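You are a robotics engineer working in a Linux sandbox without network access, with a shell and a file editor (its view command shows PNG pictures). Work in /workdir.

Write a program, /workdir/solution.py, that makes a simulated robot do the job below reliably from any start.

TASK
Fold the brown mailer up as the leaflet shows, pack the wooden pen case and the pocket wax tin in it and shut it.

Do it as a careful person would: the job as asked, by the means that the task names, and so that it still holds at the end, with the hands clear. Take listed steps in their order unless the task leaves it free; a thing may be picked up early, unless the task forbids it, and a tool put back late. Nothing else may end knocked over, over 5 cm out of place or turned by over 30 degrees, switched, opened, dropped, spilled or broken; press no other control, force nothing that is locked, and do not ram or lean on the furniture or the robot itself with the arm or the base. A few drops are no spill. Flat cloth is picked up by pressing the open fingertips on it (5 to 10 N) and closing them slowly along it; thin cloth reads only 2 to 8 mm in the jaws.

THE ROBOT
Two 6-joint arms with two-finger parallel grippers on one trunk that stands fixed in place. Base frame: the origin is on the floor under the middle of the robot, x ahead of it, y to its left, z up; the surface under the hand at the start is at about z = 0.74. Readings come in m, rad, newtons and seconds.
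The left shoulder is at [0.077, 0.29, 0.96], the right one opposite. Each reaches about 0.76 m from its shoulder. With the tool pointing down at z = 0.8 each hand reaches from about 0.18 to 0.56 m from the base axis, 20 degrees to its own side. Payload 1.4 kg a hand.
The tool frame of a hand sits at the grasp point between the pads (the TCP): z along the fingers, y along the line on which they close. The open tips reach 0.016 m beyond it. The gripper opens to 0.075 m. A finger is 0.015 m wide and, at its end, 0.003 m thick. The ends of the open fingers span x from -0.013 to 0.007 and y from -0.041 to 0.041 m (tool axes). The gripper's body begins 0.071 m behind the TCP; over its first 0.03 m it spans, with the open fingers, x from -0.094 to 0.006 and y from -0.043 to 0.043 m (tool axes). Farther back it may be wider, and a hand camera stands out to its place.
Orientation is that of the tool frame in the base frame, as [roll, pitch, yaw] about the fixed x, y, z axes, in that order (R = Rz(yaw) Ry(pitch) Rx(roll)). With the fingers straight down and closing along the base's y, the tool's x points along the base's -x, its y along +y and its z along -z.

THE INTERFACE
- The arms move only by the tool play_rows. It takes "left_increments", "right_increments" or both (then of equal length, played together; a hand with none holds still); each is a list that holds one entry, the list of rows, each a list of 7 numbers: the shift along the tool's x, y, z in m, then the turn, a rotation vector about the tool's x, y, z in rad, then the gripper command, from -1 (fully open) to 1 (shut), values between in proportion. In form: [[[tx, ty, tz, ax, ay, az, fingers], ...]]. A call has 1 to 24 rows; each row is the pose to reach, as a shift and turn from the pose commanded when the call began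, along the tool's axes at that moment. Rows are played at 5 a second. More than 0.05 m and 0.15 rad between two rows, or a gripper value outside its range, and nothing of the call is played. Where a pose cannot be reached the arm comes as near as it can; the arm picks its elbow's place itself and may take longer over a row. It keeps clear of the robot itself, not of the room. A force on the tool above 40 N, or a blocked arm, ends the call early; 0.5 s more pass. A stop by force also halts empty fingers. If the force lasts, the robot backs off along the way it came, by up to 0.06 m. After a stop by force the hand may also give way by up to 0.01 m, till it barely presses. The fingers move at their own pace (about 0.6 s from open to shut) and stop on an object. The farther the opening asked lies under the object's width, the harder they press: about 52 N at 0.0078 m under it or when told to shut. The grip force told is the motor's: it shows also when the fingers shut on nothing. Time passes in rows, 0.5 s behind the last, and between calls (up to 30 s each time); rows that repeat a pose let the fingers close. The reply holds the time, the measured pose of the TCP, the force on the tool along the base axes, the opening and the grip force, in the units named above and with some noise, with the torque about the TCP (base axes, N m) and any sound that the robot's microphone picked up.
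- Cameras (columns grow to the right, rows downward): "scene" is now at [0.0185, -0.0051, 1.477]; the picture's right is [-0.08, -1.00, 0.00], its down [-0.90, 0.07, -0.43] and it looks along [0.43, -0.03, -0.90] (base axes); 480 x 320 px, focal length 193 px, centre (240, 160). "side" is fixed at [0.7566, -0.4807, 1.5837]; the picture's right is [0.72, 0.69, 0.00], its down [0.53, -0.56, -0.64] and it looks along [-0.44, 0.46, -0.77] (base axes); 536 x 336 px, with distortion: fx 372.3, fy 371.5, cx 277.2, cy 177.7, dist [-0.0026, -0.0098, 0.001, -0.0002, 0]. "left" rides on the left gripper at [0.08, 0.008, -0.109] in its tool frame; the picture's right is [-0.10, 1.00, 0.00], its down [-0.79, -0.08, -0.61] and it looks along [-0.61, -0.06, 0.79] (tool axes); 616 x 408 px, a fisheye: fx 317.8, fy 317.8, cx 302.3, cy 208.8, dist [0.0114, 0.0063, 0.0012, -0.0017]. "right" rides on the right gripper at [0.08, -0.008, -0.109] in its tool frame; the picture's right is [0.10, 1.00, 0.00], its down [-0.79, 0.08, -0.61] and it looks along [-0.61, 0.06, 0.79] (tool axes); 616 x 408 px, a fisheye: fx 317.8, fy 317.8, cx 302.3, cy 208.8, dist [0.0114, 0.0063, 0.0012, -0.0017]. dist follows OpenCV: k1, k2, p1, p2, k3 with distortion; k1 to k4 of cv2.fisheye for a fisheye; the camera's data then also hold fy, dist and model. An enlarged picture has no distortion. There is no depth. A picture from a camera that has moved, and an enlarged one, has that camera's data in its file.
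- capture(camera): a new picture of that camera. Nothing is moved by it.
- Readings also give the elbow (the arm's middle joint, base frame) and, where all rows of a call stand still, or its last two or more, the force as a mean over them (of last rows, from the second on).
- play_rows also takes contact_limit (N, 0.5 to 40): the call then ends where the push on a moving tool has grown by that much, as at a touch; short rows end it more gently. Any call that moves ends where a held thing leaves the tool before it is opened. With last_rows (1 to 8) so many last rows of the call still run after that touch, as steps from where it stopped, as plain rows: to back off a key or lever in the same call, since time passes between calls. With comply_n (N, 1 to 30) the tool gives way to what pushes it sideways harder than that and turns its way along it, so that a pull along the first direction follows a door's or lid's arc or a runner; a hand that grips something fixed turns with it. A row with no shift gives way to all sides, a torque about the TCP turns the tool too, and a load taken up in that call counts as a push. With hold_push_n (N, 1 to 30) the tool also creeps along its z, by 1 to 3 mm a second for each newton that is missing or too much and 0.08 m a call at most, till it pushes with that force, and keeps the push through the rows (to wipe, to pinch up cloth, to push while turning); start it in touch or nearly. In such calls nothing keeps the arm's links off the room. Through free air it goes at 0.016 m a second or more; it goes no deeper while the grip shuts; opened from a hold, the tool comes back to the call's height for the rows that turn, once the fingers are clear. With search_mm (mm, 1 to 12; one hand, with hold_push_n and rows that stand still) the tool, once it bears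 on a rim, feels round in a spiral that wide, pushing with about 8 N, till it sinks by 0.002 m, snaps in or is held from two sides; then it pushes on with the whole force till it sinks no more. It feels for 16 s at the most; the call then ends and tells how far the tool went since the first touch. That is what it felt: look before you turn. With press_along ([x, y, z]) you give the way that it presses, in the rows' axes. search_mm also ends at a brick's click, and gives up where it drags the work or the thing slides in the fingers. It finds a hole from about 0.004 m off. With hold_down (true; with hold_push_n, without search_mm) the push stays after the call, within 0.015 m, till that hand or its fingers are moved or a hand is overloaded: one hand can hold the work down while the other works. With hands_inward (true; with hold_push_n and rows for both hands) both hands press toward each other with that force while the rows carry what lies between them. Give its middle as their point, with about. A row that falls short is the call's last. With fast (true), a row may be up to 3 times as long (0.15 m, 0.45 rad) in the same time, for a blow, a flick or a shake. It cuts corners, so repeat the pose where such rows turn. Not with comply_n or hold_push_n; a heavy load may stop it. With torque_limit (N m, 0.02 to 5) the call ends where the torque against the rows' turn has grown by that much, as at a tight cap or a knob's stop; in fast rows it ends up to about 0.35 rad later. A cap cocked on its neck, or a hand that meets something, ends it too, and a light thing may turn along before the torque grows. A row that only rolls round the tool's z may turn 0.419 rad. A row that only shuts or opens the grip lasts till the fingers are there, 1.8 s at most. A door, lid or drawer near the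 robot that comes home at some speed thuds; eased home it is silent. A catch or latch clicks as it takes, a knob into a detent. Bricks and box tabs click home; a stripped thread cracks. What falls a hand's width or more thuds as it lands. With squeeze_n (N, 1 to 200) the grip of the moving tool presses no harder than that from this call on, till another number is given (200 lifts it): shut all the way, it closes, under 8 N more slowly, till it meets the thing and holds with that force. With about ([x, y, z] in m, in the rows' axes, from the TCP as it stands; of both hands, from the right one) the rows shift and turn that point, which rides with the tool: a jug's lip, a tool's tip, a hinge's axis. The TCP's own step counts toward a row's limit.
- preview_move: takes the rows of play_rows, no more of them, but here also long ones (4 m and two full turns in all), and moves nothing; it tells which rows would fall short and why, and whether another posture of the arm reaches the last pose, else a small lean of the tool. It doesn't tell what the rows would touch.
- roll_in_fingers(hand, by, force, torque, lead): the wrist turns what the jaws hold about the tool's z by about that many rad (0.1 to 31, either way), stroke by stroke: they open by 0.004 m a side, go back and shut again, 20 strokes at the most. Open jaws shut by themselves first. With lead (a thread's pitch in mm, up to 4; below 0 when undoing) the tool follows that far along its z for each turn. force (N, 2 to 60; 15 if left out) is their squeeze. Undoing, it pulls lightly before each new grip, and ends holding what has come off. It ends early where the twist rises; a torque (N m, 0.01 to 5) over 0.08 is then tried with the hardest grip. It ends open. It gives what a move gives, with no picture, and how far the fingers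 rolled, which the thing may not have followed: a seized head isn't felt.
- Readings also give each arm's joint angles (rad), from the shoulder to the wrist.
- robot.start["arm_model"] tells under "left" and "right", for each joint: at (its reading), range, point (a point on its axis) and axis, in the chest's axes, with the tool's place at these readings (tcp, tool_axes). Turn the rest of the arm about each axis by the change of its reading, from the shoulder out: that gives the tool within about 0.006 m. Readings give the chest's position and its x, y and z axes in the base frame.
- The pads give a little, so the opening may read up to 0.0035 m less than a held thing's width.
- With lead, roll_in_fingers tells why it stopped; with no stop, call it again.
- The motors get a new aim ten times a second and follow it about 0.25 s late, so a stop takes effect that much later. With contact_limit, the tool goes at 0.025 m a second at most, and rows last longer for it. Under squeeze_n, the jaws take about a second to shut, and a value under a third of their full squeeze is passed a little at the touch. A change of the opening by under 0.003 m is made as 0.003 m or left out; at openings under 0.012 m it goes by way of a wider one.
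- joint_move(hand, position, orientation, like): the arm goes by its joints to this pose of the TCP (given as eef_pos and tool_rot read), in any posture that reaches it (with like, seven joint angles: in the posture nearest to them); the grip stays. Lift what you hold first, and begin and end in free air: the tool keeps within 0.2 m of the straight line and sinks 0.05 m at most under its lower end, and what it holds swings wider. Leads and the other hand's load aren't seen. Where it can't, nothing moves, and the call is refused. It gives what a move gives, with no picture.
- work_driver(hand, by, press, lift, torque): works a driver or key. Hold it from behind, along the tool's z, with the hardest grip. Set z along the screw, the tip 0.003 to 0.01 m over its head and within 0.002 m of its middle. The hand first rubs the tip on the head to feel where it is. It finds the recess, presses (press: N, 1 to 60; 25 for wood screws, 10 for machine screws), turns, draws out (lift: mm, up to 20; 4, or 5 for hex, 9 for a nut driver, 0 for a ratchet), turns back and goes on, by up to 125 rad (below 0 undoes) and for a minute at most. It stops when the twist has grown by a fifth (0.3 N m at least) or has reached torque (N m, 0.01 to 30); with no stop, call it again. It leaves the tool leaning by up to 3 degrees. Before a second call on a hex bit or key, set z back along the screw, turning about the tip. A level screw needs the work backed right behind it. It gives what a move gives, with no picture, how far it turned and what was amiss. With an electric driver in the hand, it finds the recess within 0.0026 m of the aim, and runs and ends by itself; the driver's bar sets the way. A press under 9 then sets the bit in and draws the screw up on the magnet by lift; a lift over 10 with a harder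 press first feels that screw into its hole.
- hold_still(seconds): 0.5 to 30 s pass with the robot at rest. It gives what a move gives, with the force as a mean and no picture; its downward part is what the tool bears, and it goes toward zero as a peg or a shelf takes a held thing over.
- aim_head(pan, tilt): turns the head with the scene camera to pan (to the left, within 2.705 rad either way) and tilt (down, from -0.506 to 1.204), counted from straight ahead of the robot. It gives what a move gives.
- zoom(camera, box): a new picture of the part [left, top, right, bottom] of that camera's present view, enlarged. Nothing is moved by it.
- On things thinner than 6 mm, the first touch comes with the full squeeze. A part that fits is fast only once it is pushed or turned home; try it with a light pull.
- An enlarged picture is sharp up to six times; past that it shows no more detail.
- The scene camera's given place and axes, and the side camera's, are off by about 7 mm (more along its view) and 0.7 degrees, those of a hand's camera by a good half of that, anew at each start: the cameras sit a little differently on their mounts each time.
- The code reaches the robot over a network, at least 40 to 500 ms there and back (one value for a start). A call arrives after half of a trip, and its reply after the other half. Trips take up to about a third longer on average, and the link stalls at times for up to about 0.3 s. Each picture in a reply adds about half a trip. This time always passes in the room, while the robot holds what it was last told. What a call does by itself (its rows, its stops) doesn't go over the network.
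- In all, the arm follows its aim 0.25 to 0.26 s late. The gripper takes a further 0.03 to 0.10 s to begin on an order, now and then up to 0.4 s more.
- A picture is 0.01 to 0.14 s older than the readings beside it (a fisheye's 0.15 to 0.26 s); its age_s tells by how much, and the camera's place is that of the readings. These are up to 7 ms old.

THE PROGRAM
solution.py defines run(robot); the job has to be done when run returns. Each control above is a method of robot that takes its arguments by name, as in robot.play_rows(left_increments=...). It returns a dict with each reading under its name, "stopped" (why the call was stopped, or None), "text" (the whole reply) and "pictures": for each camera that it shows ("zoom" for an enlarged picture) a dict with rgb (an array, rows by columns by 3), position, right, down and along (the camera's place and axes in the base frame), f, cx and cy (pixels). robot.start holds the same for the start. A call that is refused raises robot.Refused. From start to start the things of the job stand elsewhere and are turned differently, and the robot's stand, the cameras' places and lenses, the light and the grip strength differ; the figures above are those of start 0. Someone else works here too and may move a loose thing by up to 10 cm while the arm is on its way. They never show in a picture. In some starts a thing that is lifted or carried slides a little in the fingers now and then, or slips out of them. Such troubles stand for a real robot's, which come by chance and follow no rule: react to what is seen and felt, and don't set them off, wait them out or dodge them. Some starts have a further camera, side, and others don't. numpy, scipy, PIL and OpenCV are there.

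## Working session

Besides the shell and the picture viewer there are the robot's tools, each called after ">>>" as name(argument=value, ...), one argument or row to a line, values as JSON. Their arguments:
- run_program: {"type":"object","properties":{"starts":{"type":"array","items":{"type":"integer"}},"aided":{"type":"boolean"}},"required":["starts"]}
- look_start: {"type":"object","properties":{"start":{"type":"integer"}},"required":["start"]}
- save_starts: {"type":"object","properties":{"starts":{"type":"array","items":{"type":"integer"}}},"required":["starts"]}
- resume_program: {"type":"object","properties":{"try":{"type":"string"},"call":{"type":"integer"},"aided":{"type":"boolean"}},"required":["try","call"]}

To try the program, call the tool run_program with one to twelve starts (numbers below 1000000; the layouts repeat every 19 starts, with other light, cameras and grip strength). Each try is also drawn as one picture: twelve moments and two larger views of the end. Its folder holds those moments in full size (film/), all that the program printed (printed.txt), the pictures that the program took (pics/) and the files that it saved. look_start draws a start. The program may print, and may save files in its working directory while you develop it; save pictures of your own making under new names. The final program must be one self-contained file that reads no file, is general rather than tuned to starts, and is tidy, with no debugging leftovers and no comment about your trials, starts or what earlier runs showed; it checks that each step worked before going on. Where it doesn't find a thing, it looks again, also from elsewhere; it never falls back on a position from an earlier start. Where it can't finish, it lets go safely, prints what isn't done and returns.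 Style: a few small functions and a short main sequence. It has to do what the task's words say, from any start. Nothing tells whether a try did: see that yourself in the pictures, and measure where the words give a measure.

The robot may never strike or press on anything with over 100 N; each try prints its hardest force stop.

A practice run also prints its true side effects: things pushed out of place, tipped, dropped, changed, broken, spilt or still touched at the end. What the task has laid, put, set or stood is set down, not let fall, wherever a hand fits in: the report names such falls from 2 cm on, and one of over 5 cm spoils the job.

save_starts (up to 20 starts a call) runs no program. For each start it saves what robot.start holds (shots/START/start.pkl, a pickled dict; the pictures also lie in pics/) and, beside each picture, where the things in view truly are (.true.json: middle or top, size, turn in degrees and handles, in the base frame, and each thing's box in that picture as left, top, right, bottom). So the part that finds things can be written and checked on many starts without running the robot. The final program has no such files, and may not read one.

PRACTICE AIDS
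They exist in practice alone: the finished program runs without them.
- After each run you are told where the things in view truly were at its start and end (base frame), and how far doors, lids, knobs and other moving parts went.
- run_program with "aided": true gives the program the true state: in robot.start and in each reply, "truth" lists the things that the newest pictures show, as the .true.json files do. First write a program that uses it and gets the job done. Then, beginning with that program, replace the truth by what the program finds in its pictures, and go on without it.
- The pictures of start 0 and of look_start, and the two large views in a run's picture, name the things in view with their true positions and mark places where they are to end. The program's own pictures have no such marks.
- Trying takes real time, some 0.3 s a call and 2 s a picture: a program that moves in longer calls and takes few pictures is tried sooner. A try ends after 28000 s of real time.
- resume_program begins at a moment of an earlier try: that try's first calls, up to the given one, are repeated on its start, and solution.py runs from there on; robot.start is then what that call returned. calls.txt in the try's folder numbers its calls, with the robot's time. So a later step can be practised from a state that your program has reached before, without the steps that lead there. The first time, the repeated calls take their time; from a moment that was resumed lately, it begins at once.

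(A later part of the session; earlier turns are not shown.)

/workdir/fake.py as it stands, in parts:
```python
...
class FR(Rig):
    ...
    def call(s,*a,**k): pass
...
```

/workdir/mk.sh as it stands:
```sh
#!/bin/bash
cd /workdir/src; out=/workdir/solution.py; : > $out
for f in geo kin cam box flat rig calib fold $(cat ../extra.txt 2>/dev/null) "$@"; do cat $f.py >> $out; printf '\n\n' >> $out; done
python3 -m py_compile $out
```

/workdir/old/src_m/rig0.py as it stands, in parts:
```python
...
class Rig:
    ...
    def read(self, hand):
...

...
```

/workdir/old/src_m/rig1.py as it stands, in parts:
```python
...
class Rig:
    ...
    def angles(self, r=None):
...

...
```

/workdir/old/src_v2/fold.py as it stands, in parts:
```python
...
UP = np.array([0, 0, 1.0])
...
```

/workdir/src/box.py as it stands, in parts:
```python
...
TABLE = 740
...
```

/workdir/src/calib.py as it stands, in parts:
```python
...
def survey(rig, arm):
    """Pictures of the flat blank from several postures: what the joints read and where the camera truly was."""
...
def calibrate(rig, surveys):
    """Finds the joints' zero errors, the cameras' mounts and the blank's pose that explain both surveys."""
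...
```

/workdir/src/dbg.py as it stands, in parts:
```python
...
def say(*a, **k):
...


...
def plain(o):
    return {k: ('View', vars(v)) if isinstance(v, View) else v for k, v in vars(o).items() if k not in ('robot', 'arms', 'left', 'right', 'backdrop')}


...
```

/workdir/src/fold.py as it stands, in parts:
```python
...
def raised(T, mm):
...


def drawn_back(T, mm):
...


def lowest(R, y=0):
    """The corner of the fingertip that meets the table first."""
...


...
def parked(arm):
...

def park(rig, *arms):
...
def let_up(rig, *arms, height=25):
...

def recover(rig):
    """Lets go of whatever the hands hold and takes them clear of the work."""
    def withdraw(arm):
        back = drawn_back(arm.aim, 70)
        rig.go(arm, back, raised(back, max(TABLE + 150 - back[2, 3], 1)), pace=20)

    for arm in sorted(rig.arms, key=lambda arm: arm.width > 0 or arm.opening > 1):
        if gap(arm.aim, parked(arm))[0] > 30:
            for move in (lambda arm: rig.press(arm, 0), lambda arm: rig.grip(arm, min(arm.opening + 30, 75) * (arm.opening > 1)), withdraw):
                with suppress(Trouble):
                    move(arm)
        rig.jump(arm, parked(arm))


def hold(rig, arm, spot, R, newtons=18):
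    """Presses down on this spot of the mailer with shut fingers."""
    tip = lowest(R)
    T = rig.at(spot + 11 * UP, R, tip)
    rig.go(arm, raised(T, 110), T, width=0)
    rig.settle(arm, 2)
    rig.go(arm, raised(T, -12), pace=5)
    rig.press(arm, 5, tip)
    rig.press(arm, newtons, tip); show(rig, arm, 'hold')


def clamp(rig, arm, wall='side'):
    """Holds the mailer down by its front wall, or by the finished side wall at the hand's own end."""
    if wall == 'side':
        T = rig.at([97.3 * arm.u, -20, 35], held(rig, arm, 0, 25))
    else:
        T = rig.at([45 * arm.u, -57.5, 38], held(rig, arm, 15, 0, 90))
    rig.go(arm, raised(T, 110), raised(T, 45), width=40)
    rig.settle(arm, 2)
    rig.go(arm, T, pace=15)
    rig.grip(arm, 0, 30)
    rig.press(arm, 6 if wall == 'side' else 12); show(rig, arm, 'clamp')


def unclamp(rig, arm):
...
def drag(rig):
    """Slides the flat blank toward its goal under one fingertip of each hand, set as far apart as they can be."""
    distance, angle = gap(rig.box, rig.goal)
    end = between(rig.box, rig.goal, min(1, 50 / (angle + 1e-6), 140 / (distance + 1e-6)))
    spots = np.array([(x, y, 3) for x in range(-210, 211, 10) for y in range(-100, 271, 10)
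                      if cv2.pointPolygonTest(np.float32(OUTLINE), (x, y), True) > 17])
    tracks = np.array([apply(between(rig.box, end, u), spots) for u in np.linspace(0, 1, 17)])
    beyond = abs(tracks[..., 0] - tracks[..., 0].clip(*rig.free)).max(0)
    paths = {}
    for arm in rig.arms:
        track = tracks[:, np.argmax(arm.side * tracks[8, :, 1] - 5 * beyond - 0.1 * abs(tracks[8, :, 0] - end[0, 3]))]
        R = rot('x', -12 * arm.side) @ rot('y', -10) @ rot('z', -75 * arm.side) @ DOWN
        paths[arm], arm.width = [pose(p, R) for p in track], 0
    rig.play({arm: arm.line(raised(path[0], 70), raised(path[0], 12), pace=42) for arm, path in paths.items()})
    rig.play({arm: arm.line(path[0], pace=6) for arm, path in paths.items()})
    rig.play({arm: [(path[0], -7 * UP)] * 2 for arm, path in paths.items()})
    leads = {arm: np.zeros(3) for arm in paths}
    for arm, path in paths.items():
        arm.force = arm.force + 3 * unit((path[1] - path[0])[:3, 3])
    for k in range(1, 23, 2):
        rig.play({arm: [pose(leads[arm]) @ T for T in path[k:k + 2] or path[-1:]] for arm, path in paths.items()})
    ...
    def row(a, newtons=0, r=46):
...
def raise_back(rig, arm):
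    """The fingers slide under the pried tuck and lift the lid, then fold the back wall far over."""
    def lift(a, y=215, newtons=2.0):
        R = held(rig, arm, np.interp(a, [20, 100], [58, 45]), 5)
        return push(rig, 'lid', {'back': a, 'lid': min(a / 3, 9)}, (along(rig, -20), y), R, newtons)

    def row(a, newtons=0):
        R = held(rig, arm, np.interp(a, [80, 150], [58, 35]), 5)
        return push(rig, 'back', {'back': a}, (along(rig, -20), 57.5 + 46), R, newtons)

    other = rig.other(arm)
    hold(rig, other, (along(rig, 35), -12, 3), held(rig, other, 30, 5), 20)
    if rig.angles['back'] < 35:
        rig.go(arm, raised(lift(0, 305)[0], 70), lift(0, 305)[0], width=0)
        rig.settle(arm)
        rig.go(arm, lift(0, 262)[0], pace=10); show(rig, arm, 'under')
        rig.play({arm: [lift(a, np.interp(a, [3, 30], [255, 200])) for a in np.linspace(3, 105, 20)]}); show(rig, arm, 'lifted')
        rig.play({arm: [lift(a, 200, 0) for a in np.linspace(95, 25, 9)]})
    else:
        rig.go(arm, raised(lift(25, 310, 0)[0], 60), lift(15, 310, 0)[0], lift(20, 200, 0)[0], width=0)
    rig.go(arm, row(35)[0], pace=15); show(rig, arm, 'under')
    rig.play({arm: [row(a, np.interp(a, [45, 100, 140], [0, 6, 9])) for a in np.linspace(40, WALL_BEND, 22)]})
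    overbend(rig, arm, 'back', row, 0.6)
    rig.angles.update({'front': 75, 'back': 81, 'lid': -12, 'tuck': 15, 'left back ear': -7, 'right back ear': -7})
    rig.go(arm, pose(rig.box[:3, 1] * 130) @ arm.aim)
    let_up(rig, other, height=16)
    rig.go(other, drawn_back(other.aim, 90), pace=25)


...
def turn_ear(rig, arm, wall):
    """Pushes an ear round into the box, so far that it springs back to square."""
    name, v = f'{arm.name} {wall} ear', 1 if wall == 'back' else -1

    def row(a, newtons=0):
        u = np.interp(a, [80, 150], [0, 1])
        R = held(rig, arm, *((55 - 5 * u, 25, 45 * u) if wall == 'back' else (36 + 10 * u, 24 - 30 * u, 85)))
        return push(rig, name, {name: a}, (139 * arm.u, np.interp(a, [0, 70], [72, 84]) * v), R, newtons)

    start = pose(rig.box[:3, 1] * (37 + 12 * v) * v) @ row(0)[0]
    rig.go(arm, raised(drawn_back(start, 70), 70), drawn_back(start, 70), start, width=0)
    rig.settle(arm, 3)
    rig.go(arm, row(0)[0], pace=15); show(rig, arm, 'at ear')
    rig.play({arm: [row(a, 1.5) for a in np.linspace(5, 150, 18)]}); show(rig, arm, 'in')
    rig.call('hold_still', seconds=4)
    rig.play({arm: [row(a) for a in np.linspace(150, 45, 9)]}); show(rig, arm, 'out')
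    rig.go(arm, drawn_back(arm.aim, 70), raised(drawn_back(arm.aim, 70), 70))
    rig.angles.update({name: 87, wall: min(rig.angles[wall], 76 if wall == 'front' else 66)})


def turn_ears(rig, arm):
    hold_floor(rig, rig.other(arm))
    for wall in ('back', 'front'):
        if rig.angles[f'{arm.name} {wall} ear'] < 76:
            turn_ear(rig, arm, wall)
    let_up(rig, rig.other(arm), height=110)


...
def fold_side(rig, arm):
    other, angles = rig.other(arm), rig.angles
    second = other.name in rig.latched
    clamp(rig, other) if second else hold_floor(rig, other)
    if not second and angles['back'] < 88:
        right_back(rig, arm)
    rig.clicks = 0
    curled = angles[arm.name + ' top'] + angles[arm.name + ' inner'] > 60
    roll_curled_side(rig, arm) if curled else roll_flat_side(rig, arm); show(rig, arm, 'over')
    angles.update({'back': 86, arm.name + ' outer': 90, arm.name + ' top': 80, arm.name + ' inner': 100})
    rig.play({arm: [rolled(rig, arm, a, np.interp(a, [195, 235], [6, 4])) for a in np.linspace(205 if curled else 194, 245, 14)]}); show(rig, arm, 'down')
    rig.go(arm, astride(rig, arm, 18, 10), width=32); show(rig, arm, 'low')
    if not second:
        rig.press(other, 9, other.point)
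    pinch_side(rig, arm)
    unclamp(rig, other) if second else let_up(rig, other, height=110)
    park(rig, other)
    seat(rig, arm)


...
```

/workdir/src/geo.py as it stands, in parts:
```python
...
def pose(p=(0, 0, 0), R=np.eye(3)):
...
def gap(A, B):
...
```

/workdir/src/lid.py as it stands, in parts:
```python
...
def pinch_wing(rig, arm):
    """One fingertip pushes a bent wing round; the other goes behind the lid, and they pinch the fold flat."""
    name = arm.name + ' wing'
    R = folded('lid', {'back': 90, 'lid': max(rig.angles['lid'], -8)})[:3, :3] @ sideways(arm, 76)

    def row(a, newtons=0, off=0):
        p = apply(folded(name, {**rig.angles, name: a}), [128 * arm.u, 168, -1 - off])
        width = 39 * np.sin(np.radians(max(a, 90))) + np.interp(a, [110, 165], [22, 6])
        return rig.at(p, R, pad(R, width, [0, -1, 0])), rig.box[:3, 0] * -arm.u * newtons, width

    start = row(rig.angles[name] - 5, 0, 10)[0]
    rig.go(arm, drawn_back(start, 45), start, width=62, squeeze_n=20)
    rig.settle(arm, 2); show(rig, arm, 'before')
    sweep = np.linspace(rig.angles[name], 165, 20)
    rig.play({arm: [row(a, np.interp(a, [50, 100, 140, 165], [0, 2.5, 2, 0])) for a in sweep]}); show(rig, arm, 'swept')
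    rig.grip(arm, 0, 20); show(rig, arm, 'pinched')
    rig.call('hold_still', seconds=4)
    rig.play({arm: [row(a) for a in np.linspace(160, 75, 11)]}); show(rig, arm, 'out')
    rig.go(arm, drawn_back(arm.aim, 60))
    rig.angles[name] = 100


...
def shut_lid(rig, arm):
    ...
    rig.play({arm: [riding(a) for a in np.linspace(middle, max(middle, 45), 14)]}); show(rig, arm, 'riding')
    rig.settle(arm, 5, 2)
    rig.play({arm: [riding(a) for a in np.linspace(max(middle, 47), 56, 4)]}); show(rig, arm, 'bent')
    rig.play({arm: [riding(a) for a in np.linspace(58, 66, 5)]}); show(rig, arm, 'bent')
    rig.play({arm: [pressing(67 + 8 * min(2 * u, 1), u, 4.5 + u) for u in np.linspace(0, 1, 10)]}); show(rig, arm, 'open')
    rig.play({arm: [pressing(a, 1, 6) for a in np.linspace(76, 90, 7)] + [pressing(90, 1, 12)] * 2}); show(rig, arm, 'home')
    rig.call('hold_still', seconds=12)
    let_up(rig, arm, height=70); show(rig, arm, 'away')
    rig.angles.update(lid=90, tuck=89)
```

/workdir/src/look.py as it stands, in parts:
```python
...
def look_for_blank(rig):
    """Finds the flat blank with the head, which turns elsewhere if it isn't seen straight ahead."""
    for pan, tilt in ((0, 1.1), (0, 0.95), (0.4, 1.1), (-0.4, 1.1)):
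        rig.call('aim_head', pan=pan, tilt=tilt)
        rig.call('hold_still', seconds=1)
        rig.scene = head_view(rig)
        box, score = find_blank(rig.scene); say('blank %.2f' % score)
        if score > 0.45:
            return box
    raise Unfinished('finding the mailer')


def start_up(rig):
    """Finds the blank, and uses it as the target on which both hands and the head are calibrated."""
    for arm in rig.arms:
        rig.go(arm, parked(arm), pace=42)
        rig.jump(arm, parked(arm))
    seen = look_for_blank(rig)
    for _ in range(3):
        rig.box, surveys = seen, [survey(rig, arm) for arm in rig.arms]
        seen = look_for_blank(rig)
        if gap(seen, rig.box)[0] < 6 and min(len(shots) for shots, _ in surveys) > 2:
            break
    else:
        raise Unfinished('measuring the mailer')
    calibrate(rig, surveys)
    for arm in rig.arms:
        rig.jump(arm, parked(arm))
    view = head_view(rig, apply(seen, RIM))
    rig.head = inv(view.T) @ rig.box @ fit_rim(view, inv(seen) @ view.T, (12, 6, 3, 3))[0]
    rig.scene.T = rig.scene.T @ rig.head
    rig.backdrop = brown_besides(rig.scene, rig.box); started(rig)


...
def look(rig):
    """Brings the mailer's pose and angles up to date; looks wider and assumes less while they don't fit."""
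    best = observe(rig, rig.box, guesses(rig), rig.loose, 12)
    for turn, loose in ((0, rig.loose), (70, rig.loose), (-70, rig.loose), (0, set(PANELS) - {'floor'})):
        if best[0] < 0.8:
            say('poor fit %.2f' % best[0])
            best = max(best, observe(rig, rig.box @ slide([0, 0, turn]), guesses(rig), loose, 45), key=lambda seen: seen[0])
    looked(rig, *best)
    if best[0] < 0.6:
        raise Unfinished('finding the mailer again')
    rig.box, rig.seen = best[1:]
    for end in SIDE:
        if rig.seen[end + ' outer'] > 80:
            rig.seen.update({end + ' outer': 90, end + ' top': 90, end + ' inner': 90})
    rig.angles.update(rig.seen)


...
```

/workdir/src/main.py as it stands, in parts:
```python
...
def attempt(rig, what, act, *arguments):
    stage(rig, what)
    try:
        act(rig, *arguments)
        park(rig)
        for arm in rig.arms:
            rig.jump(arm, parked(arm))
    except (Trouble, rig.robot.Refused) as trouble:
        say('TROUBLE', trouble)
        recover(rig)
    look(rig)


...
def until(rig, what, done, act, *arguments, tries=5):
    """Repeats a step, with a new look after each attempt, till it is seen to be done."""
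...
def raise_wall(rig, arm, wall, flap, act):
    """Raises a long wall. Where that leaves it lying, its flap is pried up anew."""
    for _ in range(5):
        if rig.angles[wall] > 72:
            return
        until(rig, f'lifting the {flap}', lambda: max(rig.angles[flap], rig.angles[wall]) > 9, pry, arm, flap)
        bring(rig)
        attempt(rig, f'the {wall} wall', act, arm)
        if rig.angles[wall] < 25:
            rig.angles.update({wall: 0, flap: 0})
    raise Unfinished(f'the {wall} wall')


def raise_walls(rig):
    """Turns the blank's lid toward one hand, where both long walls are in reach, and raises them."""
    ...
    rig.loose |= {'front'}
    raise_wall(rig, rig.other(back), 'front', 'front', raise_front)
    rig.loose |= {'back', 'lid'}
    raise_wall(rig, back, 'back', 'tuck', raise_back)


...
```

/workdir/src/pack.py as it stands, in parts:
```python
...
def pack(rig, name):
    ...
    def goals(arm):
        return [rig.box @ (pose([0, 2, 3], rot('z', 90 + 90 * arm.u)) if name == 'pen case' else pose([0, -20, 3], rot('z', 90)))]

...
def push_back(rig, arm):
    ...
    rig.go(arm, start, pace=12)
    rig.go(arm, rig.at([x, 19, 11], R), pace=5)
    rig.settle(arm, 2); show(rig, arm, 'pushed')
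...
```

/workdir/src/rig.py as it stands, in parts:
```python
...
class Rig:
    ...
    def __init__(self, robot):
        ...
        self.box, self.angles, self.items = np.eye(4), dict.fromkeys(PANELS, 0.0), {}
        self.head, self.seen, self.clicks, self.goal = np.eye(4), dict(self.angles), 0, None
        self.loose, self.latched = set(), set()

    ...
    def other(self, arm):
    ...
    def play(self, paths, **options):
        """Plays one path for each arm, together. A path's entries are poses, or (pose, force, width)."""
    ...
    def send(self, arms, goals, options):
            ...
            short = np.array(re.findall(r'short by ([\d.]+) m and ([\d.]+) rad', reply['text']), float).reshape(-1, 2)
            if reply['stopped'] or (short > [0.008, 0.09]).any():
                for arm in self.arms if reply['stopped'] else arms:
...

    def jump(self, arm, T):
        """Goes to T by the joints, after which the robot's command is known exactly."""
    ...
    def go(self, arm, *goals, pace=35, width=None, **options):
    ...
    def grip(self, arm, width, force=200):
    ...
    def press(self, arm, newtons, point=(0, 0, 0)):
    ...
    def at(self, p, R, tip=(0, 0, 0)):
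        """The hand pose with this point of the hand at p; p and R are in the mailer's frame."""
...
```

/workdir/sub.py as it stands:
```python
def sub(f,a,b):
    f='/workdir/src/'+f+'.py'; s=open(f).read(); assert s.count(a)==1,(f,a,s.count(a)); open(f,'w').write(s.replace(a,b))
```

View /workdir/my/a.png

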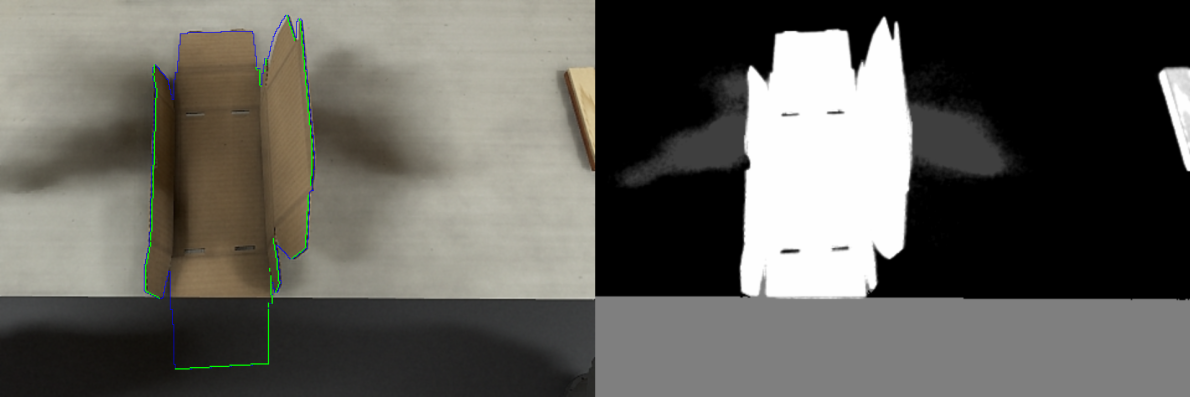

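```bash
cd /workdir && python3 - <<'E'
from sub import sub
sub('look','''        rig.box, surveys = seen, [survey(rig, arm) for arm in rig.arms]
''','''        rig.box = seen
        surveys = [survey(rig, arm) for arm in rig.arms]
''')
sub('look','''    for arm in rig.arms:
        rig.go(arm, parked(arm), pace=42)
        rig.jump(arm, parked(arm))
    seen =''','''    rest(rig)
    seen =''')
sub('look','''    calibrate(rig, surveys)
    for arm in rig.arms:
        rig.jump(arm, parked(arm))
''','''    calibrate(rig, surveys)
    rest(rig)
''')
sub('look','if best[0] < 0.8:','if best[0] < 0.73:')
s=open('src/fold.py').read()
a=s.index('def recover(rig):'); b=s.index('def hold(rig')
s=s[:a]+'''def rest(rig):
    with suppress(Trouble):
        park(rig)
    for arm in rig.arms:
        rig.jump(arm, parked(arm))


def withdraw(rig, arm):
    """Lets go of whatever a hand holds and takes it clear of the work; tells whether it got there."""
    with suppress(Trouble):
        rig.press(arm, 0)
        rig.grip(arm, 75 * (arm.opening > 1))
        back = drawn_back(arm.aim, 70)
        rig.go(arm, back, raised(back, max(TABLE + 150 - back[2, 3], 1)), pace=20)
        return True


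def recover(rig):
    """Takes both hands out of a step that went wrong; the one that holds the mailer down goes last."""
    busy = [arm for arm in sorted(rig.arms, key=lambda arm: arm is rig.holder) if gap(arm.aim, parked(arm))[0] > 30]
    for _ in range(3):
        busy = [arm for arm in busy if not withdraw(rig, arm)]


'''+s[b:]
open('src/fold.py','w').write(s)
sub('fold','''    tip = lowest(R)
    T = rig.at(spot + 11 * UP, R, tip)
''','''    rig.holder, tip = arm, lowest(R)
    T = rig.at(spot + 11 * UP, R, tip)
''')
sub('fold','''    if wall == 'side':
        T = rig.at([97.3''','''    rig.holder = arm
    if wall == 'side':
        T = rig.at([97.3''')
sub('fold','''def clamp(rig''','''def unhold(rig, arm):
    let_up(rig, arm, height=16)
    rig.go(arm, drawn_back(arm.aim, 95), pace=25)


def clamp(rig''')
sub('fold','''    let_up(rig, other, height=16)
    rig.go(other, drawn_back(other.aim, 90), pace=25)
''','''    unhold(rig, other)
''')
sub('fold','''    unclamp(rig, other) if second else let_up(rig, other, height=110)
''','''    (unclamp if second else unhold)(rig, other)
''')
sub('fold','''    let_up(rig, rig.other(arm), height=110)
''','''    unhold(rig, rig.other(arm))
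''')
sub('rig','(short > [0.008, 0.09])','(short > [0.014, 0.09])')
sub('rig','''        self.head, self.seen, self.clicks, self.goal = np.eye(4), dict(self.angles), 0, None
''','''        self.head, self.seen, self.clicks = np.eye(4), dict(self.angles), 0
        self.goal = self.holder = None
''')
sub('main','''        act(rig, *arguments)
        park(rig)
        for arm in rig.arms:
            rig.jump(arm, parked(arm))
    except (Trouble, rig.robot.Refused) as trouble:
        say('TROUBLE', trouble)
        recover(rig)
''','''        act(rig, *arguments)
    except (Trouble, rig.robot.Refused) as trouble:
        say('TROUBLE', trouble)
        recover(rig)
    rest(rig)
''')
sub('main','''    for _ in range(5):
        if rig.angles[wall] > 72:
            return
        until(''','''    for _ in range(5):
        until(''')
sub('main','''        if rig.angles[wall] < 25:
''','''        if rig.angles[wall] > 72:
            return
        if rig.angles[wall] < 25:
''')
sub('main','''    raise_wall(rig, rig.other(back), 'front', 'front', raise_front)
    rig.loose |= {'back', 'lid'}
''','''    if 'F' not in rig.finished: raise_wall(rig, rig.other(back), 'front', 'front', raise_front)
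    rig.finished.add('F')
    rig.loose |= {'back', 'lid'}
''')
sub('pack','pose([0, 2, 3], rot','pose([0, -3, 3], rot')
sub('pack','rig.at([x, 19, 11], R)','rig.at([x, 17, 11], R)')
sub('lid','''    rig.call('hold_still', seconds=4)
    rig.play({arm: [row(a) for a in np.linspace(160, 75, 11)]})''','''    rig.call('hold_still', seconds=1)
    rig.play({arm: [row(a) for a in np.linspace(160, 75, 11)]})''')
sub('lid','rig.angles[name] = 100','rig.angles[name] = 97')
sub('lid','rig.angles.update(lid=90, tuck=89)','rig.angles.update(back=91, lid=91, tuck=89)')
sub('dbg',"'right', 'backdrop')","'right', 'backdrop', 'holder')")
E
./mk.sh dbg go; sed -n 1,25p src/main.py
```

```text
# ---------------------------------------------------------------- the job

def attempt(rig, what, act, *arguments):
    stage(rig, what)
    try:
        act(rig, *arguments)
    except (Trouble, rig.robot.Refused) as trouble:
        say('TROUBLE', trouble)
        recover(rig)
    rest(rig)
    look(rig)


def bring(rig):
    """Slides the mailer to the place where it is worked on, if it isn't there."""
    for _ in range(8):
        distance, angle = gap(rig.box, rig.box if rig.goal is None else rig.goal)
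        if distance < 16 + 12 * bool(rig.latched) and angle < 6 + 3 * bool(rig.latched) or rig.angles['lid'] > 10:
            return
        attempt(rig, 'moving', carry if rig.angles['front'] > 40 else drag)
    raise Unfinished('moving the mailer into reach')


def until(rig, what, done, act, *arguments, tries=5):
    """Repeats a step, with a new look after each attempt, till it is seen to be done."""
```

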